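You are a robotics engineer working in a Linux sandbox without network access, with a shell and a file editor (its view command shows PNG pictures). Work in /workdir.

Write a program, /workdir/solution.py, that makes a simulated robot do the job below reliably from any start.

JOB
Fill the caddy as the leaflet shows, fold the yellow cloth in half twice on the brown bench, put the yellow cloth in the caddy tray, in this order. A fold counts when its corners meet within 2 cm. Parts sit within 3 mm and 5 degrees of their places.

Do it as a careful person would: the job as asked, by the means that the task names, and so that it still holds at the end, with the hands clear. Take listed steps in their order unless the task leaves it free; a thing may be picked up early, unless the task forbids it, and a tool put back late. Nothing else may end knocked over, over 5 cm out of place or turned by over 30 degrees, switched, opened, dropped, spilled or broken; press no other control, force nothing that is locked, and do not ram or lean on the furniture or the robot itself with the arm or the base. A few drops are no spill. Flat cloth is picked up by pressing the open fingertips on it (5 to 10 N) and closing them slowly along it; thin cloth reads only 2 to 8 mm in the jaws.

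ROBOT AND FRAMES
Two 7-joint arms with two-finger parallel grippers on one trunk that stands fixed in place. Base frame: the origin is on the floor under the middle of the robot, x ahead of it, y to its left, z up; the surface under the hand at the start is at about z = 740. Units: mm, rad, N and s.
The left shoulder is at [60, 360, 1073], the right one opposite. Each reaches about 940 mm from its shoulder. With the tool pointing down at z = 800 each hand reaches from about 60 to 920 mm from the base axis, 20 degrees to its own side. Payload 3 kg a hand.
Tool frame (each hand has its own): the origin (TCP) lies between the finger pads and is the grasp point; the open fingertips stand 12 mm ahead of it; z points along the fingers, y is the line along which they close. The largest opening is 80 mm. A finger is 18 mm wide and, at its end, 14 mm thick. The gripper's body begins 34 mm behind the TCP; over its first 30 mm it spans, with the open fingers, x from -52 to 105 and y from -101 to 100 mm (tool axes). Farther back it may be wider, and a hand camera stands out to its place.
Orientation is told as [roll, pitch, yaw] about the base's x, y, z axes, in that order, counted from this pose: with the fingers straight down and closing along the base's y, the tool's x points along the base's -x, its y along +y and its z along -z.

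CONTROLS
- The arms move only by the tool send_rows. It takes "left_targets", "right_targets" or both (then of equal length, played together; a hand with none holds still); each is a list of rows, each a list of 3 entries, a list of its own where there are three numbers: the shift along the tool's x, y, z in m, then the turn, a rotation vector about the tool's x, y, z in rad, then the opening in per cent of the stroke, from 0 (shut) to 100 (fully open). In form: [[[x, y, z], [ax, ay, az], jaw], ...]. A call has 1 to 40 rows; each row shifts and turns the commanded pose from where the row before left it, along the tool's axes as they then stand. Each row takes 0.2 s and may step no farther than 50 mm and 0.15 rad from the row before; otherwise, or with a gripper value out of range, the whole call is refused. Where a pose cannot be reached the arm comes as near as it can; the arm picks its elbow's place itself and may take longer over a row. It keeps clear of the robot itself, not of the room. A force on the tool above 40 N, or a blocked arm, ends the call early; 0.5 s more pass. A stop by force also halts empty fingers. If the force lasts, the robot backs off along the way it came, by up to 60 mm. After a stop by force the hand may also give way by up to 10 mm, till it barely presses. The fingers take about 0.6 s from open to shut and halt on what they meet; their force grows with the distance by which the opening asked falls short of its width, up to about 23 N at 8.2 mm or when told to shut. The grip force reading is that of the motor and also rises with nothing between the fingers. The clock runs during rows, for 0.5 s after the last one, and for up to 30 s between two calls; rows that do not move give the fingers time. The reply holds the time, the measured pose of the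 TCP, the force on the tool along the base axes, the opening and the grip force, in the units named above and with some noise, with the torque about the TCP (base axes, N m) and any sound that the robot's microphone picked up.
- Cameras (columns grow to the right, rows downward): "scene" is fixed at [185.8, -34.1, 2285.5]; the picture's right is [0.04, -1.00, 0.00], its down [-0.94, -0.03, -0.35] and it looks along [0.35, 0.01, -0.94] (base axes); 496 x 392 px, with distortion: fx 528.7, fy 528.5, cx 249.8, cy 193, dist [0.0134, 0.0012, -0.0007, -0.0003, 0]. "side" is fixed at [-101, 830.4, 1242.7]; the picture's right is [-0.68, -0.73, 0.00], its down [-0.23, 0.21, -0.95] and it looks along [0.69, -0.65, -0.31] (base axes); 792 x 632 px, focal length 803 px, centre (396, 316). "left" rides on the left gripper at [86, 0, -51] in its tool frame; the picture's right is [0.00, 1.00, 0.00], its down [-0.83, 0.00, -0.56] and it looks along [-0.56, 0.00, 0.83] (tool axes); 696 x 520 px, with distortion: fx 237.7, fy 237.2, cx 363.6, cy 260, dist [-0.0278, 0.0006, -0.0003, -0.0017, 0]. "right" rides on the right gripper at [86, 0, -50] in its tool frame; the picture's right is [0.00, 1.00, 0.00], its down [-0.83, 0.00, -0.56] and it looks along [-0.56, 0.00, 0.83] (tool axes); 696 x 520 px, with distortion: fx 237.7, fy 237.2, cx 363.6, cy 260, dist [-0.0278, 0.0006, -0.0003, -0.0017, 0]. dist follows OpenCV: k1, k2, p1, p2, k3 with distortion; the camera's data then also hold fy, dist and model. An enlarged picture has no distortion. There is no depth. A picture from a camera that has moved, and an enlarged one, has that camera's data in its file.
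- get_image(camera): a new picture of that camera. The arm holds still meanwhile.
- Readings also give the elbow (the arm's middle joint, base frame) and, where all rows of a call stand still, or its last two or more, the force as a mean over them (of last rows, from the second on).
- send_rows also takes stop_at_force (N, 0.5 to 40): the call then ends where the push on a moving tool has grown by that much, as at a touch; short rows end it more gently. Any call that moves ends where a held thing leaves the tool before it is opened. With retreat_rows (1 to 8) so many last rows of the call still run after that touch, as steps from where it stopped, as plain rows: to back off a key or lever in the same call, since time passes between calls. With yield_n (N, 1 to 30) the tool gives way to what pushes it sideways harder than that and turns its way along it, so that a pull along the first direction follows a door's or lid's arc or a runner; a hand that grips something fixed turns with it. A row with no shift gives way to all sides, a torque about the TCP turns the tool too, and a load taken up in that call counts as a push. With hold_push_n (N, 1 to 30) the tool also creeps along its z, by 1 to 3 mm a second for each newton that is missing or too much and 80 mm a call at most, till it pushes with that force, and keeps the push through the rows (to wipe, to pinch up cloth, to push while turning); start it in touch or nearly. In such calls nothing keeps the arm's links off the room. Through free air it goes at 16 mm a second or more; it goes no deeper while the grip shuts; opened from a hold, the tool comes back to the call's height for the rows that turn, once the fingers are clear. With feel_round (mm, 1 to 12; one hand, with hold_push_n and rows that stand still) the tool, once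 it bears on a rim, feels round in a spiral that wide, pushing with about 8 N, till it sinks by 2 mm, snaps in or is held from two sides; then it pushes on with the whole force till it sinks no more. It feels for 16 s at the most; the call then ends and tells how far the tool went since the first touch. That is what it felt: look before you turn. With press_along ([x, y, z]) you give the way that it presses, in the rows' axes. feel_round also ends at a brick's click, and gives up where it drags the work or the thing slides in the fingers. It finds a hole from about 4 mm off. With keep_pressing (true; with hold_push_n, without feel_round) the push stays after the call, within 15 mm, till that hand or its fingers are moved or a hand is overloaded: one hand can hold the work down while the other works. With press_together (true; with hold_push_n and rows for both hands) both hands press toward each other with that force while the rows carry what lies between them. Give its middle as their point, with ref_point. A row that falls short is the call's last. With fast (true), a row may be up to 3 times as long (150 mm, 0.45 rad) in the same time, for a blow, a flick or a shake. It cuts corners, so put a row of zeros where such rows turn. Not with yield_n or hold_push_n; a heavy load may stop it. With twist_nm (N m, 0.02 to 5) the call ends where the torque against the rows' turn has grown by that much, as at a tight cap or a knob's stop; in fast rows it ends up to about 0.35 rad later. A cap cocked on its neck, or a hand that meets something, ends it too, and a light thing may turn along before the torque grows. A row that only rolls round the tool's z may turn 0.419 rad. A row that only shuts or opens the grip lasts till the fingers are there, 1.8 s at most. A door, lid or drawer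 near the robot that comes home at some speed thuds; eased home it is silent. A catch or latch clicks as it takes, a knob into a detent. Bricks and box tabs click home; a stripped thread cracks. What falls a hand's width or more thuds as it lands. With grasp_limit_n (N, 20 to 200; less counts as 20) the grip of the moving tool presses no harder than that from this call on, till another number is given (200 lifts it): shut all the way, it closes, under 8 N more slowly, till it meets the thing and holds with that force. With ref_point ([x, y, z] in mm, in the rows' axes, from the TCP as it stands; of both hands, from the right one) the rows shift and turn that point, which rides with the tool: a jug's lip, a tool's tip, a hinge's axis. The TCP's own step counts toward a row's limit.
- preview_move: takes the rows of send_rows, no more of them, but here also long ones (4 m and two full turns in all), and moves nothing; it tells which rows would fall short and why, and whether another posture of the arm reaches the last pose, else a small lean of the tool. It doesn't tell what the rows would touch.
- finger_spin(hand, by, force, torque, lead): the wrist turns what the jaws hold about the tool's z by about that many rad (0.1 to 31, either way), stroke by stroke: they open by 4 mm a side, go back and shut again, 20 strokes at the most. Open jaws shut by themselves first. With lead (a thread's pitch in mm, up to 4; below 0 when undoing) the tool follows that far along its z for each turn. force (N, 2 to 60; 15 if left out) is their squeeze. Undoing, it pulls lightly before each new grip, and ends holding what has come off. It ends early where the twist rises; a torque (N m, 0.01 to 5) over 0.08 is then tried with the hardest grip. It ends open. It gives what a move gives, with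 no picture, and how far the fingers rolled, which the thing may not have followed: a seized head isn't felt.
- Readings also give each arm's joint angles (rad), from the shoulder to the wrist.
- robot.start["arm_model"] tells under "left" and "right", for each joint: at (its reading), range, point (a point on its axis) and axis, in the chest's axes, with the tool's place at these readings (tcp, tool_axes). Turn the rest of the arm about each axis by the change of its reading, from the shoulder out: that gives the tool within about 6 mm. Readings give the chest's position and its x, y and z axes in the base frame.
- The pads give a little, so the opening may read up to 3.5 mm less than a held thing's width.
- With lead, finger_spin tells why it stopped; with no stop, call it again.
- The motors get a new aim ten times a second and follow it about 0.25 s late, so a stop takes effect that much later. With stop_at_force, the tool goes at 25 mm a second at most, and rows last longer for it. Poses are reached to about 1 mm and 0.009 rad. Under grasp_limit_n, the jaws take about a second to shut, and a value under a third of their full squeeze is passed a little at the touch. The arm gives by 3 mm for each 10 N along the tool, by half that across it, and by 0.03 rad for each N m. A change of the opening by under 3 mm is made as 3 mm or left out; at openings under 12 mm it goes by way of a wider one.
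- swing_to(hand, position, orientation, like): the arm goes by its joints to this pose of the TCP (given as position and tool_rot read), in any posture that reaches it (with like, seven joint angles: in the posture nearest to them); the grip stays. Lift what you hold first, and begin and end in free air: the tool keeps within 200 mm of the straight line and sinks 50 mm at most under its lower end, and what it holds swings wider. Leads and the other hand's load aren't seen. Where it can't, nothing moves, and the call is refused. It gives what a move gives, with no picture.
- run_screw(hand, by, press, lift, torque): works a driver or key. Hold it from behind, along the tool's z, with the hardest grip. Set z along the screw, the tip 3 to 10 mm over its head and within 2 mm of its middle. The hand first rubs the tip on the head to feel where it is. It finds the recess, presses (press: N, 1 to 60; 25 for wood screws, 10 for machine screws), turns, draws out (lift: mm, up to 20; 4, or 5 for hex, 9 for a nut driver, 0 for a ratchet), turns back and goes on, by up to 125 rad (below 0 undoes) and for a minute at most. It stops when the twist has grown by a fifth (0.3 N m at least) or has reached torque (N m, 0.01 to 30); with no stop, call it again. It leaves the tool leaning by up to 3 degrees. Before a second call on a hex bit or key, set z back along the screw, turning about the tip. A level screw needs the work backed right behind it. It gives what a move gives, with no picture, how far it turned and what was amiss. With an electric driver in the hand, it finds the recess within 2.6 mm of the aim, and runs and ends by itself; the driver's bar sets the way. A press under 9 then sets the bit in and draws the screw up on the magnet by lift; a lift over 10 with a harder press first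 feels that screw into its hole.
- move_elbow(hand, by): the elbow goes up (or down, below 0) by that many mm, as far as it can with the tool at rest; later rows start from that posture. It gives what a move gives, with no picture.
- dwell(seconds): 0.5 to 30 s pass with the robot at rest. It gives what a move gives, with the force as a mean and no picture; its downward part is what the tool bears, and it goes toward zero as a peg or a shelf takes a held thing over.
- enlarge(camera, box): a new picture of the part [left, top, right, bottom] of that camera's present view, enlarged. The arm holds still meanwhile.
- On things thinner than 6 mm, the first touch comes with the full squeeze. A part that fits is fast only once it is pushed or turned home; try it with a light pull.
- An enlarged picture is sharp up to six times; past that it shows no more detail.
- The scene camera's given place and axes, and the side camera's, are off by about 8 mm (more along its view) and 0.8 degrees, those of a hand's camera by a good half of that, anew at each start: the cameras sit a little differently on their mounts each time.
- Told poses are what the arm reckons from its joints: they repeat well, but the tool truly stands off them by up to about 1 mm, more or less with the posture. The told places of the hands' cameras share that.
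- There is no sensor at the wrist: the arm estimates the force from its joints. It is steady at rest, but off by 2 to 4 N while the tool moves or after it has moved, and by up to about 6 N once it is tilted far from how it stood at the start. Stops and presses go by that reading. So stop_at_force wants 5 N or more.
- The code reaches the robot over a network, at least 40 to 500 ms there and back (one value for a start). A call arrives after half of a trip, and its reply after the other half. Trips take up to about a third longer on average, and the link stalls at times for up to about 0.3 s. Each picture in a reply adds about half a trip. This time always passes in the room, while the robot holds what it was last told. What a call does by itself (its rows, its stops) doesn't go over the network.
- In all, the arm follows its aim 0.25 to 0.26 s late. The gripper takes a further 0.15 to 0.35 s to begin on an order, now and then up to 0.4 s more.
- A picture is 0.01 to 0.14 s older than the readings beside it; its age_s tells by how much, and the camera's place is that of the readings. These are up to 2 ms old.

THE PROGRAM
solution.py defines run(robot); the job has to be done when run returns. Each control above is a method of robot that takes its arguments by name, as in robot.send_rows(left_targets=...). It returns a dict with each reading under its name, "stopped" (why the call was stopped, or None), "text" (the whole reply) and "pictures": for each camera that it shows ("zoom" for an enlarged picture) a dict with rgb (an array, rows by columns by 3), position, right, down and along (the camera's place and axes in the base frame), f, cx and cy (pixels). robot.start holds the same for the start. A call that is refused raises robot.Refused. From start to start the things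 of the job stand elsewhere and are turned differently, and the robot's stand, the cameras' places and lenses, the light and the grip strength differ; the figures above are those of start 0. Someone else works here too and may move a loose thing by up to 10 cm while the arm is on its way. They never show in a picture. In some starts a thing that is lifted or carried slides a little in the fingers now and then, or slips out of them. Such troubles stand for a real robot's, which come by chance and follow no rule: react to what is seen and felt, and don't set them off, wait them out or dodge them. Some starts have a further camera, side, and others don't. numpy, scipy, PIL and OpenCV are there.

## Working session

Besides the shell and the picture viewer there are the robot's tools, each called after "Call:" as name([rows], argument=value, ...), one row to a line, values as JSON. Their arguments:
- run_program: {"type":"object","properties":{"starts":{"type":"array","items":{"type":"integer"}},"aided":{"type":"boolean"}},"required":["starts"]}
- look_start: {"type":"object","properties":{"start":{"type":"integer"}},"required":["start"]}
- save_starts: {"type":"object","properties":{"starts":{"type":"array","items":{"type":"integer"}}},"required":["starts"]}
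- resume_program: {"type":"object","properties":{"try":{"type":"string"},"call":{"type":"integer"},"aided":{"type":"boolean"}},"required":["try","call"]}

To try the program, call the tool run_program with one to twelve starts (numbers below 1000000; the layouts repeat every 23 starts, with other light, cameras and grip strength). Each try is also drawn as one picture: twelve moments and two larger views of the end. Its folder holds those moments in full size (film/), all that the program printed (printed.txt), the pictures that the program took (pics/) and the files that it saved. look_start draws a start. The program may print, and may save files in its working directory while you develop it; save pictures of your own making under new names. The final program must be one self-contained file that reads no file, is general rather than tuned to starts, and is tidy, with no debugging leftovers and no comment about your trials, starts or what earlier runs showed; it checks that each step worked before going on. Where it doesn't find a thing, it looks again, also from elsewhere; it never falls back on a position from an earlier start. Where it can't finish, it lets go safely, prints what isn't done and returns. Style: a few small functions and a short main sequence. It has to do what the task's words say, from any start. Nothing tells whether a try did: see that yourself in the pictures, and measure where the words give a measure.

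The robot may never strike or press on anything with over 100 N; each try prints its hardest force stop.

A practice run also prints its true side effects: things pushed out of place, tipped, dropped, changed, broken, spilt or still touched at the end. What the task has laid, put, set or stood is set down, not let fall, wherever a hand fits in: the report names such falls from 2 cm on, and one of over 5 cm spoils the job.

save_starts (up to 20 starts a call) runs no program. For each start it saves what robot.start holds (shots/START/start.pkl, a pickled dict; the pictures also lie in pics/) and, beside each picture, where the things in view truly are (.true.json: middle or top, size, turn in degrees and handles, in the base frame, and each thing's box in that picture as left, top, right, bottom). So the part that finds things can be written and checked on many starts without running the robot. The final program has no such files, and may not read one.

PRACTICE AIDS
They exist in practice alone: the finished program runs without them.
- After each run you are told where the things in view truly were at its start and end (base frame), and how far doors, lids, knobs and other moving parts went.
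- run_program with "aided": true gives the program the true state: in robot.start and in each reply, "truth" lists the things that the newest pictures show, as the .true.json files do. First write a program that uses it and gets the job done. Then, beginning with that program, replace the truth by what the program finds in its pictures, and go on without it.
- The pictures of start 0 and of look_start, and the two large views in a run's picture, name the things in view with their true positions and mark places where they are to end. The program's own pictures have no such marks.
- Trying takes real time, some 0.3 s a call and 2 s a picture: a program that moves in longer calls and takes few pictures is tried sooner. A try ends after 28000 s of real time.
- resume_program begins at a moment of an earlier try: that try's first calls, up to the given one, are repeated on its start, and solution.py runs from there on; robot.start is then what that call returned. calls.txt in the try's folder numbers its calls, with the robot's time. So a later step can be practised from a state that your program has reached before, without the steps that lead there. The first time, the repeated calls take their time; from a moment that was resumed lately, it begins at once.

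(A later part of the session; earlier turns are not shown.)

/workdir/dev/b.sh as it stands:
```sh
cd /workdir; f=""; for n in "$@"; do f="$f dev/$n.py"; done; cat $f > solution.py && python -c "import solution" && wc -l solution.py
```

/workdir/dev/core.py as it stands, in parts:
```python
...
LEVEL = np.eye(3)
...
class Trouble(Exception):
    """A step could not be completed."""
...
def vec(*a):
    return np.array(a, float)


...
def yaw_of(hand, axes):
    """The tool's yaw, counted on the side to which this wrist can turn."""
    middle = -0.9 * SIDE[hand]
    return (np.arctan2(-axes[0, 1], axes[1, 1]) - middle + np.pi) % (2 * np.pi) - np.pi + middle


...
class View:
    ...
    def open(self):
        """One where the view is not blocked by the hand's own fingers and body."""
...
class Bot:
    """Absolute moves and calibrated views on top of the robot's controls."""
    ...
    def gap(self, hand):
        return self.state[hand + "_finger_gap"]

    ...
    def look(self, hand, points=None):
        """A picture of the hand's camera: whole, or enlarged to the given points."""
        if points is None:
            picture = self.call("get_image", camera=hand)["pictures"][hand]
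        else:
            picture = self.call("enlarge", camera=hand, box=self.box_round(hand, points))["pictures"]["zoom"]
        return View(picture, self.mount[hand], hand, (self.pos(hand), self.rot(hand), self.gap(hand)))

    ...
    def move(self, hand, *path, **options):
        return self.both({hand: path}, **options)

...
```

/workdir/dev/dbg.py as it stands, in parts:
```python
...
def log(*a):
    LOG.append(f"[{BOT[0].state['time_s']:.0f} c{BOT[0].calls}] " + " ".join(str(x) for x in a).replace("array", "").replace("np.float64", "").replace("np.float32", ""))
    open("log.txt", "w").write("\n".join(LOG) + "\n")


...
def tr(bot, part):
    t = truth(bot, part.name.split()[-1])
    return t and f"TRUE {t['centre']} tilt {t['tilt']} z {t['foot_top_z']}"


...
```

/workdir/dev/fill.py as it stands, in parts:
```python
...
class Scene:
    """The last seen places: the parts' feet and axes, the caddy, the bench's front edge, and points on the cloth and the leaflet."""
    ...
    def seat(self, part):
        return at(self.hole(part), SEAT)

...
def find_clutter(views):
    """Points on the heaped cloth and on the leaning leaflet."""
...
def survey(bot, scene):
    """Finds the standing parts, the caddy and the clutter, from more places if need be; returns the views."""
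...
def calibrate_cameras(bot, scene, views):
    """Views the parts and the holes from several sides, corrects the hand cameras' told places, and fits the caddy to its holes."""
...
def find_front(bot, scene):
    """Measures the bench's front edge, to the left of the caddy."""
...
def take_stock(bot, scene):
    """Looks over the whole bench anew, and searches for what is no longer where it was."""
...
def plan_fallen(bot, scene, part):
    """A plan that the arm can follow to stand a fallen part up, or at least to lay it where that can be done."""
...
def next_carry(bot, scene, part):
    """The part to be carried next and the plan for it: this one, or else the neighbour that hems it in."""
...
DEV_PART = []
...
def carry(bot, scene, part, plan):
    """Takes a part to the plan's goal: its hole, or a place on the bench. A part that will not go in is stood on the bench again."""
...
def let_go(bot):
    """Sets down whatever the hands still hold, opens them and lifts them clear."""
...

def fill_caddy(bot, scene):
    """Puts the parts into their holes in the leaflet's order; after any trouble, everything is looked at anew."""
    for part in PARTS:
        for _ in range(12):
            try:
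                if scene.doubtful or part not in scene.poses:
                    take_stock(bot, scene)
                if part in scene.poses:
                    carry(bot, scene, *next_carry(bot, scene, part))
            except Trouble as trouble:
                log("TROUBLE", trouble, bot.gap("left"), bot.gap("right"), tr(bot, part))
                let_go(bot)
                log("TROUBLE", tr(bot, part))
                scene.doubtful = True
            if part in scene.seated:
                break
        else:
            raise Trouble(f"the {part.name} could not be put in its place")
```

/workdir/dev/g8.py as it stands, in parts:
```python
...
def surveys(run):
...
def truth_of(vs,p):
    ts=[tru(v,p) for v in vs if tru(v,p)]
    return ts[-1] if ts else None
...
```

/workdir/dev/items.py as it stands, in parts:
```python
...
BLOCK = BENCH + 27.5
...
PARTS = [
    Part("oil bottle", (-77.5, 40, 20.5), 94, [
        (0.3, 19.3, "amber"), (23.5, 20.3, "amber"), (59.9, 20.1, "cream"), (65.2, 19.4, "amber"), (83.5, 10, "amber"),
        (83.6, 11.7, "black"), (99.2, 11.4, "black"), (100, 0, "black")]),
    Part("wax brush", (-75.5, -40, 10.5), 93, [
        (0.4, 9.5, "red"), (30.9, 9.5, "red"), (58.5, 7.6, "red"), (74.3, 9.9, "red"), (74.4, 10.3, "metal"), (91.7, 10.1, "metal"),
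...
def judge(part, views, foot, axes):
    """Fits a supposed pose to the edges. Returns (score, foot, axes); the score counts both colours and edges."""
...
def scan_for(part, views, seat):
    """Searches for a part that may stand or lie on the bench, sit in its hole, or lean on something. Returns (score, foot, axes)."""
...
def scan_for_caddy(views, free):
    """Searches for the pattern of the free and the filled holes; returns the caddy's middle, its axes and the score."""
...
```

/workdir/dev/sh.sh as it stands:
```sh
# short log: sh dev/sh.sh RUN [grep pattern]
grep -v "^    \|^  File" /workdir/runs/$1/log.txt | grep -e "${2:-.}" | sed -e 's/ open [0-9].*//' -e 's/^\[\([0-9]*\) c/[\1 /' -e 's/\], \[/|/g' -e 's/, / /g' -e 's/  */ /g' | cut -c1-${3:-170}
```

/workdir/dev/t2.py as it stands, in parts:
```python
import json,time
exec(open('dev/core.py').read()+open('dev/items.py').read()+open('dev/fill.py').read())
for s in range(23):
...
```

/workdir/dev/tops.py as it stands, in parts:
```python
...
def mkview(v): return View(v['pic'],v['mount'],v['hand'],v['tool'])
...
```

```bash
cd /workdir; python - <<'EOF'
s=open('dev/fill.py').read()
a=s.index('def fill_caddy')
s=s[:a]+'''def put_in(bot, scene, part):
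    """Gets a part into its hole; after any trouble, everything is looked at anew."""
    searches = 0
    for _ in range(14):
        try:
            if scene.doubtful or part not in scene.poses:
                take_stock(bot, scene)
                searches = 0 if part in scene.poses else searches + 1
            if part in scene.poses:
                carry(bot, scene, *next_carry(bot, scene, part))
        except Trouble as trouble:
            log("TROUBLE", trouble, bot.gap("left"), bot.gap("right"), tr(bot, part))
            let_go(bot)
            log("TROUBLE", tr(bot, part))
            scene.doubtful = True
        if part in scene.seated:
            return
        if searches > 1:
            raise Trouble(f"the {part.name} was not found")
    raise Trouble(f"the {part.name} could not be put in its place")


def fill_caddy(bot, scene):
    for part in PARTS:
        put_in(bot, scene, part)
'''
open('dev/fill.py','w').write(s)
EOF
cat > dev/e4.py <<'EOF'


# dev: let each part fall once on its way, to practise the recovery
_go = go
DROP = {}
RNG = []


def go(bot, hand, *path, **options):
    part = DEV_PART[0] if DEV_PART else None
    if options.get("step") == 30 and DROP.get(part):
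        DROP[part] = False
        k = int(len(path) * RNG[0].uniform(0.15, 0.92))
        bot.move(hand, *path[:k], *[(p, a, 80) for p, a, _ in path[k:k + 3]], step=30)
        log("DROPPED", path[k][0])
        raise Trouble("dropped")
    return _go(bot, hand, *path, **options)


def run(robot):
    t0 = time.time()
    bot, scene = Bot(robot), Scene()
    RNG.append(np.random.default_rng(int(bot.state["pictures"]["left"]["rgb"].sum())))
    calibrate_cameras(bot, scene, survey(bot, scene))
    find_front(bot, scene)
    for part in list(PARTS):
        DROP[part] = RNG[0].uniform() < 0.7 and time.time() - t0 < 1500
        try:
            put_in(bot, scene, part)
        except Trouble as t:
            log("GIVEUP", t)
            print(t)
            scene.seated.append(part)
        if time.time() - t0 > 2200:
            break
    bot.look("right")
EOF
sh dev/b.sh core items fill e4 dbg
cd dev; python - <<'EOF'
from g8 import *
import time
# offline smoke test of search + planners
class FB:
    def reaches(s,p): return True
for run,pi,k in (('064_start15',0,1),('064_start7',1,1),('064_start2',2,1),('064_start3',4,1),('064_start64',5,2),('064_start18',4,1)):
    vs=surveys(run)[k]; views=[mkview(v) for v in vs][:8]; part=PARTS[pi]; t=truth_of(vs,part)
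    sc=Scene(); cad=[x for v in vs for x in v['truth'] if 'caddy' in x['name']][0]
    sc.caddy=vec(*cad['centre'][:2],BLOCK); sc.front=520; sc.seated=PARTS[:pi]; sc.heap,sc.leaflet=find_clutter(views)
    t0=time.time(); s,foot,axes=scan_for(part,views,sc.seat(part)); t1=time.time()
    sc.poses[part]=foot,axes
    plan=plan_fallen(FB(),sc,part)
    print(run,part.name,round(s,2),foot+part.height/2*axes[:,2]-t['centre'],np.degrees([yaw_of('left',axes),np.arccos(axes[2,2])]),'%.1f %.1f'%(t1-t0,time.time()-t1))
    if plan: print('   ',round(plan.merit,1),plan.hand,plan.height,[np.degrees([yaw_of(plan.hand, a), -np.arcsin(a[2, 0])]).round() for a in (plan.here, plan.there)],plan.goal)
    for p in PARTS[:pi]: print('   seated',p.name,round(judge(p,views,sc.seat(p),LEVEL)[0],2),end='')
    print()
EOF
```

```text
1372 solution.pyTraceback (most recent call last):
  File "<stdin>", line 9, in <module>
KeyError: 'centre'
```

```bash
cd /workdir/dev; cat > g11.py <<'EOF'
from g8 import *
import time
class FB:
    def reaches(s,p): return True
for run,pi,k in (('064_start15',0,1),('064_start7',1,1),('064_start2',2,1),('064_start3',4,1),('064_start64',5,2),('064_start18',4,1)):
    vs=surveys(run)[k]; views=[mkview(v) for v in vs][:8]; part=PARTS[pi]; t=truth_of(vs,part)
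    sc=Scene(); sc.caddy,sc.caddy_axes,cs=scan_for_caddy(views,PARTS[pi:]); print('caddy',sc.caddy,np.degrees(sc.caddy_axes[1,0]).round(),round(cs,2))
    sc.front=520; sc.seated=PARTS[:pi]; sc.heap,sc.leaflet=find_clutter(views)
    t0=time.time(); s,foot,axes=scan_for(part,views,sc.seat(part)); t1=time.time()
    sc.poses[part]=foot,axes
    plan=plan_fallen(FB(),sc,part)
    print(run,part.name,round(s,2),foot+part.height/2*axes[:,2]-t['centre'],np.degrees([yaw_of('left',axes),np.arccos(axes[2,2])]),'%.1f %.1f'%(t1-t0,time.time()-t1))
    if plan: print('   ',round(plan.merit,1),plan.hand,plan.height,[np.degrees([yaw_of(plan.hand, a), -np.arcsin(a[2, 0])]).round() for a in (plan.here, plan.there)],plan.goal)
    for p in PARTS[:pi]: print('   seated',p.name,round(judge(p,views,sc.seat(p),LEVEL)[0],2),end='')
    print()
EOF
python g11.py
```

```text
caddy [ 732.  -270.   767.5] 0.0 0.7
064_start15 oil bottle 0.38 [-1.7  0.8  0.5] [46.2 90.3] 3.7 0.1
    17.8 left 54.0 [array([46., -0.]), array([-90.,   0.])] [615.   90.  760.3]

caddy [ 728.  -470.   767.5] 0.0 0.67
064_start7 wax brush 0.26 [-0.1 -0.7  0.2] [31.8 89.4] 2.9 0.1
    16.0 right 101.0 [array([ 32., -34.]), array([90., 55.])] [655.  80. 740.]
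   seated oil bottle 0.28
caddy [ 734.  -372.   767.5] 0.0 0.64
064_start2 touch-up pen 0.17 [ 1.4 -0.5  0.3] [-128.6   89.3] 2.8 0.1
    25.4 left 64.0 [array([-129.,  -42.]), array([-60.,  47.])] [655. -60. 740.]
   seated oil bottle 0.38   seated wax brush 0.22
caddy [ 732.  -486.   767.5] -6.0 0.46
064_start3 filler stick 0.28 [0.4 0.2 0.3] [-135.9   88.9] 2.3 0.1
    31.2 left 71.0 [array([-136.,  -34.]), array([-90.,  55.])] [635.  60. 740.]
   seated oil bottle 0.29   seated wax brush 0.11   seated touch-up pen -0.01   seated wax tin 0.24
caddy [ 738.  -690.   767.5] -6.0 0.33
064_start64 graphite puffer 0.4 [ 0.  -0.2  0.6] [-36.4  89.8] 3.4 0.1
    8.9 right 16.0 [array([144.,  14.]), array([-30.,  14.])] [696.6 -84.  752.3]
   seated oil bottle 0.22   seated wax brush 0.15   seated touch-up pen 0.09   seated wax tin 0.0   seated filler stick -0.02
caddy [ 764.  -796.   767.5] 14.0 0.11
064_start18 filler stick 0.3 [-0.2 -1.3  0.2] [106.   93.6] 2.4 0.1
    26.6 right 63.0 [array([106., -42.]), array([90., 52.])] [655. -60. 740.]
   seated oil bottle 0.04   seated wax brush 0.03   seated touch-up pen -0.02   seated wax tin -0.0
```

Call:
run_program(starts=[1,2,3,4,7,10,11,13,15,18,19,20], aided=true)

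```text
start 1: the program ran to its end; ended at 955 s after 601 calls; force stops 0; side effects: none; picture: runs/065_start1/film.png
truly, at the start (base frame, mm): door oil bottle middle [587.0, 335.0, 790.0], turned 36.0 degrees; round wax brush middle [849.0, 415.0, 800.0], turned -83.0 degrees; touch-up pen middle [739.0, 313.0, 796.0], turned -101.0 degrees; small wax tin middle [785.0, 642.0, 761.0], turned 128.0 degrees; filler stick middle [945.0, 463.0, 779.0], turned -108.0 degrees; lock graphite puffer middle [665.0, 331.0, 788.0], turned -121.0 degrees; yellow cloth middle [746.0, 227.0, 760.0], its own corners [[691.0, 232.0, 741.0], [744.0, 120.0, 741.0], [753.0, 212.0, 796.0], [802.0, 356.0, 741.0]], 25% lying open; brown bench top [871.0, 150.0, 740.0], turned -90.0 degrees; caddy tray top [790.0, -170.0, 748.0], turned -90.0 degrees; plywood caddy middle [730.0, -170.0, 762.0], turned -90.0 degrees
truly, at the end (base frame, mm): door oil bottle middle [653.0, -130.0, 798.0], turned -1.0 degrees; round wax brush middle [655.0, -210.0, 808.0], turned 35.0 degrees; touch-up pen middle [655.0, -273.0, 804.0], turned -91.0 degrees; small wax tin middle [579.0, 64.0, 761.0], turned 18.0 degrees; filler stick middle [591.0, -175.0, 787.0], turned 60.0 degrees; lock graphite puffer middle [593.0, 154.0, 752.0], turned -84.0 degrees; yellow cloth middle [746.0, 227.0, 760.0], its own corners [[691.0, 232.0, 741.0], [744.0, 120.0, 741.0], [753.0, 212.0, 796.0], [802.0, 356.0, 741.0]], 25% lying open; brown bench top [871.0, 150.0, 740.0], turned -90.0 degrees; caddy tray top [790.0, -170.0, 748.0], turned -90.0 degrees; plywood caddy middle [730.0, -170.0, 762.0], turned -90.0 degrees
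the wax tin was not found
solution.py:501: RuntimeWarning: Mean of empty slice.
  return (np.minimum(step / 1.5, 1) * view.shows(one) * view.shows(another)).mean(1)
  ret = um.true_divide(
the graphite puffer could not be put in its place

start 2: the program ran to its end; ended at 608 s after 491 calls; force stops 0; side effects: none; picture: runs/065_start2/film.png
truly, at the start (base frame, mm): door oil bottle middle [534.0, 279.0, 790.0], turned 48.0 degrees; round wax brush middle [727.0, 312.0, 800.0], turned -78.0 degrees; touch-up pen middle [812.0, 197.0, 796.0], turned -81.0 degrees; small wax tin middle [662.0, 412.0, 761.0], turned -42.0 degrees; filler stick middle [637.0, 186.0, 779.0], turned 105.0 degrees; lock graphite puffer middle [586.0, 180.0, 788.0], turned -64.0 degrees; yellow cloth middle [802.0, -29.0, 761.0], its own corners [[760.0, -23.0, 741.0], [789.0, -143.0, 741.0], [790.0, -53.0, 796.0], [819.0, 107.0, 741.0]], 22% lying open; brown bench top [871.0, -50.0, 740.0], turned -90.0 degrees; caddy tray top [790.0, -370.0, 748.0], turned -90.0 degrees; plywood caddy middle [730.0, -370.0, 762.0], turned -90.0 degrees
truly, at the end (base frame, mm): door oil bottle middle [654.0, -331.0, 798.0], turned -4.0 degrees; round wax brush middle [655.0, -411.0, 808.0], turned 168.0 degrees; touch-up pen middle [656.0, -474.0, 804.0], turned -1.0 degrees; small wax tin middle [596.0, -285.0, 769.0], turned -103.0 degrees; filler stick middle [592.0, -375.0, 787.0], turned -14.0 degrees; lock graphite puffer middle [655.0, -206.0, 762.0], turned -1.0 degrees; yellow cloth middle [803.0, -27.0, 757.0], its own corners [[760.0, -23.0, 741.0], [789.0, -143.0, 741.0], [818.0, -46.0, 767.0], [819.0, 107.0, 741.0]], 23% lying open; brown bench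 top [871.0, -50.0, 740.0], turned -90.0 degrees; caddy tray top [790.0, -370.0, 748.0], turned -90.0 degrees; plywood caddy middle [730.0, -370.0, 762.0], turned -90.0 degrees; leaflet middle [1048.0, -176.0, 873.0], turned -92.0 degrees
the graphite puffer could not be put in its place

start 3: the program ran to its end; ended at 656 s after 406 calls; force stops 0; side effects: none; picture: runs/065_start3/film.png
truly, at the start (base frame, mm): door oil bottle middle [695.0, 53.0, 790.0], turned -146.0 degrees; round wax brush middle [807.0, 117.0, 800.0], turned -95.0 degrees; touch-up pen middle [716.0, 190.0, 796.0], turned -69.0 degrees; small wax tin middle [614.0, 143.0, 761.0], turned -130.0 degrees; filler stick middle [587.0, 46.0, 779.0], turned 30.0 degrees; lock graphite puffer middle [621.0, 292.0, 788.0], turned -128.0 degrees; yellow cloth middle [761.0, -119.0, 761.0], its own corners [[713.0, -96.0, 741.0], [705.0, -219.0, 743.0], [727.0, -140.0, 796.0], [818.0, 14.0, 741.0]], 23% lying open; brown bench top [871.0, -150.0, 740.0], turned -90.0 degrees; caddy tray top [790.0, -470.0, 748.0], turned -90.0 degrees; plywood caddy middle [730.0, -470.0, 762.0], turned -90.0 degrees
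truly, at the end (base frame, mm): door oil bottle middle [654.0, -430.0, 798.0], turned 178.0 degrees; round wax brush middle [654.0, -510.0, 808.0], turned 169.0 degrees; touch-up pen middle [654.0, -573.0, 804.0], turned -49.0 degrees; small wax tin middle [595.0, -384.0, 769.0], turned 47.0 degrees; filler stick middle [593.0, -475.0, 787.0], turned -10.0 degrees; lock graphite puffer middle [591.0, -555.0, 796.0], turned -35.0 degrees; yellow cloth middle [760.0, -121.0, 757.0], its own corners [[708.0, -98.0, 741.0], [706.0, -220.0, 742.0], [737.0, -151.0, 781.0], [811.0, 10.0, 741.0]], 26% lying open; brown bench top [871.0, -150.0, 740.0], turned -90.0 degrees; caddy tray top [790.0, -470.0, 748.0], turned -90.0 degrees; plywood caddy middle [730.0, -470.0, 762.0], turned -90.0 degrees

start 4: the program ran to its end; ended at 825 s after 469 calls; force stops 0; side effects: none; picture: runs/065_start4/film.png
truly, at the start (base frame, mm): door oil bottle middle [818.0, 129.0, 790.0], turned -75.0 degrees; round wax brush middle [642.0, 116.0, 800.0], turned -86.0 degrees; touch-up pen middle [749.0, 143.0, 796.0], turned -54.0 degrees; small wax tin middle [611.0, 218.0, 761.0], turned 141.0 degrees; filler stick middle [744.0, 325.0, 779.0], turned -95.0 degrees; lock graphite puffer middle [569.0, 46.0, 788.0], turned -174.0 degrees; yellow cloth middle [791.0, -99.0, 764.0], its own corners [[745.0, -99.0, 741.0], [783.0, -205.0, 741.0], [739.0, -134.0, 790.0], [820.0, 52.0, 758.0]], 21% lying open; brown bench top [871.0, -150.0, 740.0], turned -90.0 degrees; caddy tray top [790.0, -470.0, 748.0], turned -90.0 degrees; plywood caddy middle [730.0, -470.0, 762.0], turned -90.0 degrees
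truly, at the end (base frame, mm): door oil bottle middle [653.0, -430.0, 798.0], turned -161.0 degrees; round wax brush middle [654.0, -510.0, 808.0], turned 124.0 degrees; touch-up pen middle [655.0, -574.0, 804.0], turned 7.0 degrees; small wax tin middle [594.0, -385.0, 769.0], turned 77.0 degrees; filler stick middle [591.0, -475.0, 787.0], turned -162.0 degrees; lock graphite puffer middle [591.0, -556.0, 796.0], turned -178.0 degrees; yellow cloth middle [791.0, -99.0, 764.0], its own corners [[745.0, -99.0, 741.0], [783.0, -205.0, 741.0], [739.0, -134.0, 790.0], [820.0, 52.0, 758.0]], 21% lying open; brown bench top [871.0, -150.0, 740.0], turned -90.0 degrees; caddy tray top [790.0, -470.0, 748.0], turned -90.0 degrees; plywood caddy middle [730.0, -470.0, 762.0], turned -90.0 degrees

start 7: the program ran to its end; ended at 803 s after 478 calls; force stops 0; side effects: none; picture: runs/065_start7/film.png
truly, at the start (base frame, mm): door oil bottle middle [708.0, 239.0, 790.0], turned -61.0 degrees; round wax brush middle [823.0, 245.0, 800.0], turned -53.0 degrees; touch-up pen middle [794.0, 165.0, 796.0], turned -64.0 degrees; small wax tin middle [932.0, 228.0, 761.0], turned 172.0 degrees; filler stick middle [565.0, 262.0, 779.0], turned -127.0 degrees; lock graphite puffer middle [663.0, 86.0, 788.0], turned 143.0 degrees; yellow cloth middle [796.0, -79.0, 766.0], its own corners [[746.0, -61.0, 747.0], [756.0, -187.0, 741.0], [731.0, -101.0, 759.0], [780.0, 44.0, 741.0]], 20% lying open; brown bench top [871.0, -150.0, 740.0], turned -90.0 degrees; caddy tray top [790.0, -470.0, 748.0], turned -90.0 degrees; plywood caddy middle [730.0, -470.0, 762.0], turned -90.0 degrees
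truly, at the end (base frame, mm): door oil bottle middle [652.0, -431.0, 798.0], turned -113.0 degrees; round wax brush middle [654.0, -511.0, 808.0], turned -57.0 degrees; touch-up pen middle [655.0, -573.0, 804.0], turned -16.0 degrees; small wax tin middle [595.0, -386.0, 769.0], turned 147.0 degrees; filler stick middle [592.0, -475.0, 787.0], turned 180.0 degrees; lock graphite puffer middle [591.0, -556.0, 796.0], turned 76.0 degrees; yellow cloth middle [796.0, -79.0, 766.0], its own corners [[746.0, -61.0, 747.0], [756.0, -187.0, 741.0], [731.0, -101.0, 759.0], [780.0, 44.0, 741.0]], 20% lying open; brown bench top [871.0, -150.0, 740.0], turned -90.0 degrees; caddy tray top [790.0, -470.0, 748.0], turned -90.0 degrees; plywood caddy middle [730.0, -470.0, 762.0], turned -90.0 degrees

start 10: the program ran to its end; ended at 621 s after 347 calls; force stops 0; side effects: none; picture: runs/065_start10/film.png
truly, at the start (base frame, mm): door oil bottle middle [860.0, 296.0, 790.0], turned -79.0 degrees; round wax brush middle [828.0, 482.0, 800.0], turned -83.0 degrees; touch-up pen middle [699.0, 321.0, 796.0], turned -125.0 degrees; small wax tin middle [603.0, 159.0, 761.0], turned 138.0 degrees; filler stick middle [566.0, 338.0, 779.0], turned 38.0 degrees; lock graphite puffer middle [587.0, 279.0, 788.0], turned -166.0 degrees; yellow cloth middle [806.0, 116.0, 770.0], its own corners [[770.0, 97.0, 741.0], [803.0, 0.0, 741.0], [756.0, 78.0, 783.0], [797.0, 247.0, 741.0]], 19% lying open; brown bench top [871.0, 50.0, 740.0], turned -90.0 degrees; caddy tray top [790.0, -270.0, 748.0], turned -90.0 degrees; plywood caddy middle [730.0, -270.0, 762.0], turned -90.0 degrees
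truly, at the end (base frame, mm): door oil bottle middle [653.0, -230.0, 798.0], turned -76.0 degrees; round wax brush middle [656.0, -310.0, 808.0], turned 149.0 degrees; touch-up pen middle [655.0, -374.0, 804.0], turned -114.0 degrees; small wax tin middle [596.0, -186.0, 769.0], turned 133.0 degrees; filler stick middle [592.0, -275.0, 787.0], turned 49.0 degrees; lock graphite puffer middle [591.0, -356.0, 796.0], turned 35.0 degrees; yellow cloth middle [807.0, 117.0, 766.0], its own corners [[770.0, 97.0, 741.0], [802.0, -1.0, 741.0], [757.0, 78.0, 772.0], [797.0, 247.0, 741.0]], 19% lying open; brown bench top [871.0, 50.0, 740.0], turned -90.0 degrees; caddy tray top [790.0, -270.0, 748.0], turned -90.0 degrees; plywood caddy middle [730.0, -270.0, 762.0], turned -90.0 degrees
solution.py:501: RuntimeWarning: Mean of empty slice.
  return (np.minimum(step / 1.5, 1) * view.shows(one) * view.shows(another)).mean(1)
  ret = um.true_divide(

start 11: the program ran to its end; ended at 735 s after 480 calls; force stops 0; side effects: none; picture: runs/065_start11/film.png
truly, at the start (base frame, mm): door oil bottle middle [671.0, 570.0, 790.0], turned -112.0 degrees; round wax brush middle [739.0, 459.0, 800.0], turned -117.0 degrees; touch-up pen middle [815.0, 275.0, 796.0], turned -76.0 degrees; small wax tin middle [756.0, 543.0, 761.0], turned 43.0 degrees; filler stick middle [604.0, 452.0, 779.0], turned 12.0 degrees; lock graphite puffer middle [752.0, 323.0, 788.0], turned 53.0 degrees; yellow cloth middle [826.0, 71.0, 761.0], its own corners [[770.0, 48.0, 744.0], [864.0, -26.0, 762.0], [808.0, 36.0, 800.0], [810.0, 220.0, 741.0]], 22% lying open; brown bench top [871.0, 50.0, 740.0], turned -90.0 degrees; caddy tray top [790.0, -270.0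, 748.0], turned -90.0 degrees; plywood caddy middle [730.0, -270.0, 762.0], turned -90.0 degrees
truly, at the end (base frame, mm): door oil bottle middle [654.0, -231.0, 798.0], turned -155.0 degrees; round wax brush middle [655.0, -310.0, 808.0], turned -60.0 degrees; touch-up pen middle [655.0, -372.0, 804.0], turned -43.0 degrees; small wax tin middle [595.0, -186.0, 769.0], turned 152.0 degrees; filler stick middle [591.0, -275.0, 787.0], turned 175.0 degrees; lock graphite puffer middle [592.0, -355.0, 796.0], turned 7.0 degrees; yellow cloth middle [826.0, 71.0, 761.0], its own corners [[770.0, 48.0, 744.0], [864.0, -26.0, 762.0], [808.0, 36.0, 800.0], [810.0, 220.0, 741.0]], 22% lying open; brown bench top [871.0, 50.0, 740.0], turned -90.0 degrees; caddy tray top [790.0, -270.0, 748.0], turned -90.0 degrees; plywood caddy middle [730.0, -270.0, 762.0], turned -90.0 degrees

start 13: the program ran to its end; ended at 1063 s after 628 calls; force stops 0; side effects: none; picture: runs/065_start13/film.png
truly, at the start (base frame, mm): door oil bottle middle [816.0, 440.0, 790.0], turned 172.0 degrees; round wax brush middle [861.0, 506.0, 800.0], turned -51.0 degrees; touch-up pen middle [744.0, 389.0, 796.0], turned -126.0 degrees; small wax tin middle [565.0, 453.0, 761.0], turned -119.0 degrees; filler stick middle [720.0, 521.0, 779.0], turned 25.0 degrees; lock graphite puffer middle [674.0, 582.0, 788.0], turned -133.0 degrees; yellow cloth middle [723.0, 199.0, 766.0], its own corners [[676.0, 191.0, 747.0], [703.0, 75.0, 741.0], [670.0, 160.0, 741.0], [735.0, 333.0, 741.0]], 18% lying open; brown bench top [871.0, 150.0, 740.0], turned -90.0 degrees; caddy tray top [790.0, -170.0, 748.0], turned -90.0 degrees; plywood caddy middle [730.0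, -170.0, 762.0], turned -90.0 degrees
truly, at the end (base frame, mm): door oil bottle middle [653.0, -130.0, 798.0], turned -122.0 degrees; round wax brush middle [654.0, -210.0, 808.0], turned 29.0 degrees; touch-up pen middle [655.0, -274.0, 804.0], turned -22.0 degrees; small wax tin middle [596.0, -86.0, 769.0], turned -169.0 degrees; filler stick middle [592.0, -175.0, 787.0], turned -74.0 degrees; lock graphite puffer middle [652.0, 144.0, 788.0], turned -174.0 degrees; yellow cloth middle [720.0, 199.0, 760.0], its own corners [[677.0, 186.0, 741.0], [691.0, 66.0, 741.0], [677.0, 143.0, 741.0], [735.0, 334.0, 741.0]], 21% lying open; brown bench top [871.0, 150.0, 740.0], turned -90.0 degrees; caddy tray top [790.0, -170.0, 748.0], turned -90.0 degrees; plywood caddy middle [730.0, -170.0, 762.0], turned -90.0 degrees
the graphite puffer could not be put in its place

start 15: the program ran to its end; ended at 551 s after 333 calls; force stops 0; side effects: none; picture: runs/065_start15/film.png
truly, at the start (base frame, mm): door oil bottle middle [752.0, 535.0, 790.0], turned -33.0 degrees; round wax brush middle [702.0, 457.0, 800.0], turned -58.0 degrees; touch-up pen middle [833.0, 324.0, 796.0], turned -97.0 degrees; small wax tin middle [835.0, 400.0, 761.0], turned -174.0 degrees; filler stick middle [702.0, 299.0, 779.0], turned 119.0 degrees; lock graphite puffer middle [603.0, 421.0, 788.0], turned -23.0 degrees; yellow cloth middle [792.0, 101.0, 762.0], its own corners [[739.0, 95.0, 747.0], [760.0, -27.0, 741.0], [739.0, 74.0, 778.0], [770.0, 214.0, 741.0]], 22% lying open; brown bench top [871.0, 50.0, 740.0], turned -90.0 degrees; caddy tray top [790.0, -270.0, 748.0], turned -90.0 degrees; plywood caddy middle [730.0, -270.0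, 762.0], turned -90.0 degrees
truly, at the end (base frame, mm): door oil bottle middle [654.0, -230.0, 798.0], turned -102.0 degrees; round wax brush middle [706.0, -311.0, 759.0], turned -1.0 degrees; touch-up pen middle [654.0, -374.0, 804.0], turned -61.0 degrees; small wax tin middle [595.0, -185.0, 769.0], turned -177.0 degrees; filler stick middle [592.0, -275.0, 787.0], turned 125.0 degrees; lock graphite puffer middle [591.0, -356.0, 796.0], turned -70.0 degrees; yellow cloth middle [792.0, 101.0, 762.0], its own corners [[739.0, 95.0, 747.0], [759.0, -28.0, 741.0], [739.0, 74.0, 778.0], [770.0, 214.0, 741.0]], 22% lying open; brown bench top [871.0, 50.0, 740.0], turned -90.0 degrees; caddy tray top [790.0, -270.0, 748.0], turned -90.0 degrees; plywood caddy middle [730.0, -270.0, 762.0], turned -90.0 degrees
the wax brush was not found

start 18: the program ran to its end; ended at 427 s after 241 calls; force stops 0; side effects: none; picture: runs/065_start18/film.png
truly, at the start (base frame, mm): door oil bottle middle [765.0, 155.0, 790.0], turned -111.0 degrees; round wax brush middle [778.0, 39.0, 800.0], turned -121.0 degrees; touch-up pen middle [684.0, -129.0, 796.0], turned -83.0 degrees; small wax tin middle [774.0, -84.0, 761.0], turned -4.0 degrees; filler stick middle [615.0, -69.0, 779.0], turned 54.0 degrees; lock graphite puffer middle [854.0, 17.0, 788.0], turned 108.0 degrees; yellow cloth middle [747.0, -298.0, 766.0], its own corners [[696.0, -299.0, 743.0], [745.0, -418.0, 741.0], [705.0, -345.0, 800.0], [769.0, -152.0, 741.0]], 20% lying open; brown bench top [871.0, -350.0, 740.0], turned -90.0 degrees; caddy tray top [790.0, -670.0, 748.0], turned -90.0 degrees; plywood caddy middle [730.0, -670.0, 762.0], turned -90.0 degrees
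truly, at the end (base frame, mm): door oil bottle middle [654.0, -631.0, 798.0], turned -179.0 degrees; round wax brush middle [655.0, -711.0, 808.0], turned 159.0 degrees; touch-up pen middle [655.0, -773.0, 804.0], turned -163.0 degrees; small wax tin middle [595.0, -585.0, 769.0], turned -29.0 degrees; filler stick middle [593.0, -676.0, 787.0], turned 35.0 degrees; lock graphite puffer middle [591.0, -756.0, 796.0], turned 94.0 degrees; yellow cloth middle [747.0, -298.0, 766.0], its own corners [[696.0, -299.0, 743.0], [745.0, -418.0, 741.0], [705.0, -345.0, 800.0], [769.0, -152.0, 741.0]], 20% lying open; brown bench top [871.0, -350.0, 740.0], turned -90.0 degrees; caddy tray top [790.0, -670.0, 748.0], turned -90.0 degrees; plywood caddy middle [730.0, -670.0, 762.0], turned -90.0 degrees

start 19: the program ran to its end; ended at 366 s after 251 calls; force stops 0; side effects: none; picture: runs/065_start19/film.png
truly, at the start (base frame, mm): door oil bottle middle [831.0, 237.0, 790.0], turned 115.0 degrees; round wax brush middle [792.0, 361.0, 800.0], turned -80.0 degrees; touch-up pen middle [709.0, 292.0, 796.0], turned -56.0 degrees; small wax tin middle [873.0, 365.0, 761.0], turned -159.0 degrees; filler stick middle [622.0, 168.0, 779.0], turned 96.0 degrees; lock graphite puffer middle [725.0, 355.0, 788.0], turned 108.0 degrees; yellow cloth middle [811.0, 60.0, 761.0], its own corners [[758.0, 71.0, 741.0], [786.0, -53.0, 741.0], [802.0, 21.0, 790.0], [858.0, 211.0, 741.0]], 27% lying open; brown bench top [871.0, 0.0, 740.0], turned -90.0 degrees; caddy tray top [790.0, -320.0, 748.0], turned -90.0 degrees; plywood caddy middle [730.0, -320.0, 762.0], turned -90.0 degrees
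truly, at the end (base frame, mm): door oil bottle middle [654.0, -281.0, 798.0], turned 90.0 degrees; round wax brush middle [655.0, -361.0, 808.0], turned -95.0 degrees; touch-up pen middle [655.0, -423.0, 804.0], turned -56.0 degrees; small wax tin middle [595.0, -236.0, 769.0], turned -177.0 degrees; filler stick middle [592.0, -325.0, 787.0], turned 57.0 degrees; lock graphite puffer middle [591.0, -405.0, 796.0], turned -136.0 degrees; yellow cloth middle [811.0, 60.0, 760.0], its own corners [[758.0, 71.0, 741.0], [786.0, -53.0, 741.0], [803.0, 19.0, 789.0], [858.0, 211.0, 741.0]], 28% lying open; brown bench top [871.0, 0.0, 740.0], turned -90.0 degrees; caddy tray top [790.0, -320.0, 748.0], turned -90.0 degrees; plywood caddy middle [730.0, -320.0, 762.0], turned -90.0 degrees

start 20: the program ran to its end; ended at 655 s after 346 calls; force stops 0; side effects: none; picture: runs/065_start20/film.png
truly, at the start (base frame, mm): door oil bottle middle [668.0, 224.0, 790.0], turned 37.0 degrees; round wax brush middle [819.0, 240.0, 800.0], turned -74.0 degrees; touch-up pen middle [620.0, 95.0, 796.0], turned -89.0 degrees; small wax tin middle [778.0, 328.0, 761.0], turned -58.0 degrees; filler stick middle [557.0, 245.0, 779.0], turned 5.0 degrees; lock graphite puffer middle [918.0, 139.0, 788.0], turned 166.0 degrees; yellow cloth middle [776.0, -45.0, 765.0], its own corners [[730.0, -50.0, 741.0], [805.0, -154.0, 741.0], [735.0, -80.0, 798.0], [777.0, 100.0, 755.0]], 22% lying open; brown bench top [871.0, -150.0, 740.0], turned -90.0 degrees; caddy tray top [790.0, -470.0, 748.0], turned -90.0 degrees; plywood caddy middle [730.0, -470.0, 762.0], turned -90.0 degrees
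truly, at the end (base frame, mm): door oil bottle middle [653.0, -430.0, 798.0], turned -14.0 degrees; round wax brush middle [655.0, -510.0, 808.0], turned -134.0 degrees; touch-up pen middle [655.0, -573.0, 804.0], turned -98.0 degrees; small wax tin middle [596.0, -385.0, 769.0], turned -137.0 degrees; filler stick middle [592.0, -476.0, 787.0], turned -47.0 degrees; lock graphite puffer middle [591.0, -556.0, 796.0], turned 153.0 degrees; yellow cloth middle [776.0, -45.0, 765.0], its own corners [[730.0, -50.0, 741.0], [805.0, -154.0, 741.0], [735.0, -80.0, 798.0], [777.0, 100.0, 755.0]], 22% lying open; brown bench top [871.0, -150.0, 740.0], turned -90.0 degrees; caddy tray top [790.0, -470.0, 748.0], turned -90.0 degrees; plywood caddy middle [730.0, -470.0, 762.0], turned -90.0 degrees
```

```bash
cd /workdir; for s in 3 4 7 10 11 18 19 20 13 1 2 15; do echo "== $s: drops $(grep -c DROPPED runs/065_start$s/log.txt) slips $(grep -c 'STOPPED.*left the tool' runs/065_start$s/log.txt) $(grep '^\[.*real' runs/065_start$s/log.txt)"; grep TROUBLE runs/065_start$s/log.txt | grep -v "TROUBLE TRUE\|TROUBLE None\|dropped" | sed -e 's/^\[[0-9]* //' -e 's/ TROUBLE the//' | cut -c1-75 | head -8; done
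```

```text
== 3: drops 4 slips 6 [655 c396] real 1033
c225] right hand did not get there: stopped in row 32 (right hand): the hel
c269] right hand did not get there: stopped in row 9 (right hand): the held
c314] right hand did not get there: stopped in row 15 (right hand): the hel
c342] right hand did not get there: stopped in row 14 (right hand): the hel
== 4: drops 4 slips 4 [824 c459] real 1224
c26] left hand did not get there: stopped in row 20 (left hand): the held t
c109] wax brush is not seen in its hole 79.9 34.4 TRUE [729.0, -489.0, 777.
c280] right hand did not get there: stopped in row 17 (right hand): the hel
c304] right hand did not get there: stopped in row 5 (right hand): the held
== 7: drops 5 slips 1 [802 c465] real 1275
c195] right hand did not get there: stopped in row 5 (right hand): the held
c286] graphite puffer cannot be reached 80.0 79.8 TRUE [603.0, -538.0, 816.
c304] graphite puffer cannot be reached 80.0 79.8 TRUE [603.0, -538.0, 816.
c322] graphite puffer cannot be reached 80.0 79.8 TRUE [603.0, -538.0, 816.
c340] graphite puffer cannot be reached 80.0 79.8 TRUE [603.0, -538.0, 816.
c358] graphite puffer cannot be reached 80.0 79.8 TRUE [603.0, -538.0, 816.
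c376] graphite puffer cannot be reached 80.0 79.8 TRUE [603.0, -538.0, 816.
c394] graphite puffer cannot be reached 80.0 79.8 TRUE [603.0, -538.0, 816.
== 10: drops 5 slips 0 [620 c341] real 990
c53] oil bottle has been moved 64.0 80.0 TRUE [679.0, 165.0, 760.0] tilt 90
== 11: drops 5 slips 6 [734 c470] real 1070
c26] left hand did not get there: stopped in row 35 (left hand): the held t
c50] right hand did not get there: stopped in row 7 (right hand): the held 
c74] right hand did not get there: stopped in row 4 (right hand): the held 
c400] right hand did not get there: stopped in row 13 (right hand): the hel
== 18: drops 4 slips 0 [426 c241] real 653
== 19: drops 4 slips 0 [365 c249] real 605
== 20: drops 3 slips 5 [654 c338] real 889
c44] left hand did not get there: stopped in row 18 (left hand): the held t
c118] right hand did not get there: stopped in row 13 (right hand): the hel
c146] right hand did not get there: stopped in row 5 (right hand): the held
c174] right hand did not get there: stopped in row 7 (right hand): the held
== 13: drops 3 slips 2 [1062 c618] real 1588
c64] left hand did not get there: stopped in row 4 (left hand): the held th
c162] right hand did not get there: None 79.8 16.1 TRUE [706.0, -30.0, 829.
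c220] wax brush is not seen in its hole 79.8 33.6 TRUE [654.0, -210.0, 808.
c251] left hand did not get there: stopped in row 7 (left hand): the held t
c374] right hand did not get there: None 80.0 48.1 TRUE [652.0, 144.0, 788.
c394] right hand did not get there: None 80.0 48.1 TRUE [652.0, 144.0, 788.
c414] right hand did not get there: None 80.0 48.1 TRUE [652.0, 144.0, 788.
c434] right hand did not get there: None 80.0 48.1 TRUE [652.0, 144.0, 788.
== 1: drops 5 slips 0 [955 c571] real 1417
c279] right hand did not get there: stopped in row 2 (right hand): the forc
c303] left hand did not get there: stopped in row 2 (left hand): the force 
c327] right hand did not get there: stopped in row 2 (right hand): the forc
c351] left hand did not get there: stopped in row 2 (left hand): the force 
c375] left hand did not get there: stopped in row 2 (left hand): the force 
c399] right hand did not get there: stopped in row 2 (right hand): the forc
c423] left hand did not get there: stopped in row 2 (left hand): the force 
c447] left hand did not get there: stopped in row 2 (left hand): the force 
== 2: drops 6 slips 3 [608 c489] real 1086
c239] right hand did not get there: stopped in row 5 (right hand): the held
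c305] right hand did not get there: stopped in row 17 (right hand): the hel
c321] right hand did not get there: None 80.0 80.0 TRUE [655.0, -206.0, 762
c336] right hand did not get there: None 80.0 80.0 TRUE [655.0, -206.0, 762
c351] right hand did not get there: None 80.0 80.0 TRUE [655.0, -206.0, 762
c366] right hand did not get there: None 80.0 80.0 TRUE [655.0, -206.0, 762
c381] right hand did not get there: None 80.0 80.0 TRUE [655.0, -206.0, 762
c396] right hand did not get there: None 80.0 80.0 TRUE [655.0, -206.0, 762
== 15: drops 4 slips 2 [550 c329] real 816
c89] right hand did not get there: stopped in row 22 (right hand): the held
c235] left hand did not get there: stopped in row 4 (left hand): the held t
```

```bash
cd /workdir; f(){ awk -v a=$2 -v b=$3 '{match($0,/ c[0-9]+\]/); c=substr($0,RSTART+2,RLENGTH-3)+0; if(c>=a&&c<=b)print}' runs/$1/log.txt | grep -v "near\|^ " | sed -e 's/^\[[0-9]* //' -e 's/  */ /g' -e 's/, / /g' | cut -c1-${4:-200}; }; echo "== 1"; f 065_start1 150 303 170 | grep -v "stock\|slide\|carry" | tail -42; echo == 2; f 065_start2 305 321 330; echo == 13; f 065_start13 150 162 300;  f 065_start13 360 374 300
cat > dev/lg.sh <<'EOF'
# sh dev/lg.sh RUN from to [width]
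awk -v a=$2 -v b=$3 '{match($0,/ c[0-9]+\]/); c=substr($0,RSTART+2,RLENGTH-3)+0; if(c>=a&&c<=b)print}' /workdir/runs/$1/log.txt | grep -v "\] near\|^ " | sed -e 's/^\[[0-9]* //' -e 's/  */ /g' -e 's/, / /g' -e 's/ open [0-9].*//' | cut -c1-${4:-200}
EOF
```

```text
== 1
c212] SCAN filler stick 0.54 [566.7 669.7 755.5] [58. 90.] TRUE [567.0 670.0 754.0] tilt 89 z [738.0 771.0]
c212] lift 32.0 left 71.0 [ 58. -34.] True
c212] PLAN filler stick 32.0 left 71 [([ 58. -34.]) ([-90. 56.])] [675.62 40. 740. ]
c214] spot filler stick [548.36 636.9 755.23] 0.51
c216] located [546.8 637.33 756.66] 1.0 TRUE [567.0 670.0 754.0] tilt 89 z [738.0 771.0]
c218] located [546.62 637.44 756.43] 1.0 TRUE [567.0 670.0 754.0] tilt 89 z [738.0 771.0]
c220] gripped 27.7 [38.38 60.36 2.47] [-0.5 1.8 -3.3] TRUE [567.0 669.0 754.0] tilt 90 z [738.0 771.0]
c226] stand 5.0 TRUE [675.0 38.0 779.0] tilt 0 z [740.0 818.0]
c228] left TRUE [675.0 38.0 779.0] tilt 0 z [740.0 818.0]
c228] PLAN filler stick 9.6 right 55 [([23. 22.]) ([-1. 22.])] [ 591.38 -176.15 748. ]
c230] spot filler stick [675.62 36. 740. ] 0.66
c232] located [674.45 36.84 740.91] 0.99 TRUE [675.0 38.0 779.0] tilt 0 z [740.0 818.0]
c234] located [674.5 36.92 740.71] 0.99 TRUE [675.0 38.0 779.0] tilt 0 z [740.0 818.0]
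c236] gripped 28.0 [ 0.1 -0.12 54.89] [ 1.3 1.7 -0.2] TRUE [675.0 38.0 779.0] tilt 0 z [740.0 818.0]
c243] INSERT filler stick (0 0) 19.0 [ 591.37 -175.96 768.02] [ 2.1 0.8 -0.2] TRUE [591.0 -175.0 787.0] tilt 0 z [748.0 826.0]
c245] left TRUE [591.0 -175.0 787.0] tilt 0 z [748.0 826.0]
c246] seated 0.75
c246] PLAN graphite puffer 12.7 left 58 [([-3. 37.]) ([-28. 37.])] [655.62 40. 740. ]
c248] spot graphite puffer [667.23 331.62 740. ] 0.66
c250] located [664.38 331.87 740.92] 0.99 TRUE [665.0 331.0 788.0] tilt 0 z [740.0 836.0]
c252] located [664.2 331.87 741.14] 0.8 TRUE [665.0 331.0 788.0] tilt 0 z [740.0 836.0]
c254] gripped 23.0 [-0.1 -0.17 58.46] [ 2.2 -1.8 2.1] TRUE [665.0 331.0 788.0] tilt 0 z [740.0 836.0]
c255] DROPPED [650.62 149.32 844.36]
c255] TROUBLE dropped 79.8 80.1 TRUE [593.0 154.0 752.0] tilt 90 z [735.0 769.0]
c258] TROUBLE TRUE [593.0 154.0 752.0] tilt 90 z [735.0 769.0]
c270] SCAN graphite puffer 0.36 [593.1 154.9 753.9] [-174. 91.] TRUE [593.0 154.0 752.0] tilt 90 z [735.0 769.0]
c274] SCAN graphite puffer 0.49 [592.9 154.7 753.1] [-174. 90.] TRUE [593.0 154.0 752.0] tilt 90 z [735.0 769.0]
c274] lift 30.3 right 56.0 [186. -42.] True
c274] PLAN graphite puffer 30.3 right 56 [([186. -42.]) ([30. 48.])] [595.62 80. 740. ]
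c276] spot graphite puffer [640.61 157.87 753.1 ] 0.48
c278] located [640.72 158.12 753.54] 1.0 TRUE [593.0 154.0 752.0] tilt 90 z [735.0 769.0]
c279] SHORT [584.9 151.4 767.3] [585.05 152.12 756.86] []
c279] TROUBLE the right hand did not get there: stopped in row 2 (right hand): the force on the tool changed by as much as was asked; the commanded pose now lies on the r
c282] TROUBLE TRUE [593.0 154.0 752.0] tilt 90 z [735.0 769.0]
c294] SCAN graphite puffer 0.35 [593. 154.6 753.2] [-173. 91.] TRUE [593.0 154.0 752.0] tilt 90 z [735.0 769.0]
c298] SCAN graphite puffer 0.49 [593. 154.7 753.1] [-174. 90.] TRUE [593.0 154.0 752.0] tilt 90 z [735.0 769.0]
c298] lift 30.3 left 56.0 [-174. -42.] True
c298] PLAN graphite puffer 30.3 left 56 [([-174. -42.]) ([-90. 48.])] [595.62 80. 740. ]
c300] spot graphite puffer [640.68 159.89 752.88] 0.46
c302] located [641.01 159.81 754.15] 1.0 TRUE [593.0 154.0 752.0] tilt 90 z [735.0 769.0]
c303] SHORT [585. 153.6 767. ] [585.34 153.83 757.62] []
c303] TROUBLE the left hand did not get there: stopped in row 2 (left hand): the force on the tool changed by as much as was asked; the commanded pose now lies on the row
== 2
c305] STOPPED stopped in row 17 (right hand): the held thing left the tool; the commanded pose is now the measured one
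c305] SHORT [ 681.3 -228.3 885.1] [ 592.45 -455.13 865.91] []
c305] TROUBLE the right hand did not get there: stopped in row 17 (right hand): the held thing left the tool; the commanded pose is now the measured one 80.0 0.0 TRUE [680.0 -204.0 788.0] tilt 25 z [738.0 839.0]
c308] TROUBLE TRUE [655.0 -206.0 762.0] tilt 77 z [735.0 789.0]
c320] stock graphite puffer 0
c320] SCAN graphite puffer 0.5 [ 655.2 -206.4 760.4] [-103. 78.] TRUE [655.0 -206.0 762.0] tilt 77 z [735.0 789.0]
c321] SHORT [ 673.6 -271. 964.2] [ 655.19 -266.36 940. ] ['(row 1: joint 6 7 at its end (1 is at the shoulder); short by 3.0 mm and 0.087 rad)']
c321] TROUBLE the right hand did not get there: None 80.0 80.0 TRUE [655.0 -206.0 762.0] tilt 77 z [735.0 789.0]
== 13
c153] SCAN wax tin 0.4 [565.6 452.3 761.5] [0. 0.] TRUE [565.0 453.0 761.0] tilt 0 z [740.0 783.0]
c153] stock filler stick 0.56
c153] stock graphite puffer 0.57
c153] lift 1.3 right 45.0 [214. -0.] False
c153] PLAN wax brush 1.3 right 45 [([214. -0.]) ([180. -1.])] [657.81 40. 751.4 ]
c155] spot wax brush [ 873.67 -213.28 757.42] 0.65
c157] located [ 874.09 -212.91 760.3 ] 0.92 TRUE [824.0 -246.0 759.0] tilt 89 z [742.0 776.0]
c159] located [ 873.94 -212.96 760.01] 0.8 TRUE [824.0 -246.0 759.0] tilt 89 z [742.0 776.0]
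c161] gripped 16.1 [-36.84 -24.84 4.09] [ 1.5 -0.1 -2. ] TRUE [824.0 -246.0 759.0] tilt 89 z [742.0 776.0]
c161] carry [[837 -238 835] [722 -179 855] [722 -121 906] [722 -63 906] [722 -4 835]]
c162] SHORT [721.6 -28.5 833.8] [613.39 39.76 797.6 ] ['(row 24: joint 1 at its end (1 is at the shoulder); short by 9.0 mm and 0.017 rad)']
c162] TROUBLE the right hand did not get there: None 79.8 16.1 TRUE [706.0 -30.0 829.0] tilt 89 z [812.0 846.0]
c369] stock graphite puffer 0
c369] SCAN graphite puffer 0.48 [653.1 143.7 788. ] [0. 0.] TRUE [652.0 144.0 788.0] tilt 0 z [740.0 836.0]
c369] PLAN graphite puffer 3.0 right 56 [([40. 41.]) ([21. 41.])] [ 593.15 -255.21 748. ]
c371] spot graphite puffer [653.13 145.7 740. ] 0.57
c373] located [651.27 143.55 740.34] 0.99 TRUE [652.0 144.0 788.0] tilt 0 z [740.0 836.0]
c374] SHORT [650.9 141.6 823.7] [651.27 143.55 796.6 ] ['(row 3: joint 1 2 at its end (1 is at the shoulder); short by 26.0 mm and 0.0 rad)']
c374] TROUBLE the right hand did not get there: None 80.0 48.1 TRUE [652.0 144.0 788.0] tilt 0 z [740.0 836.0]
```

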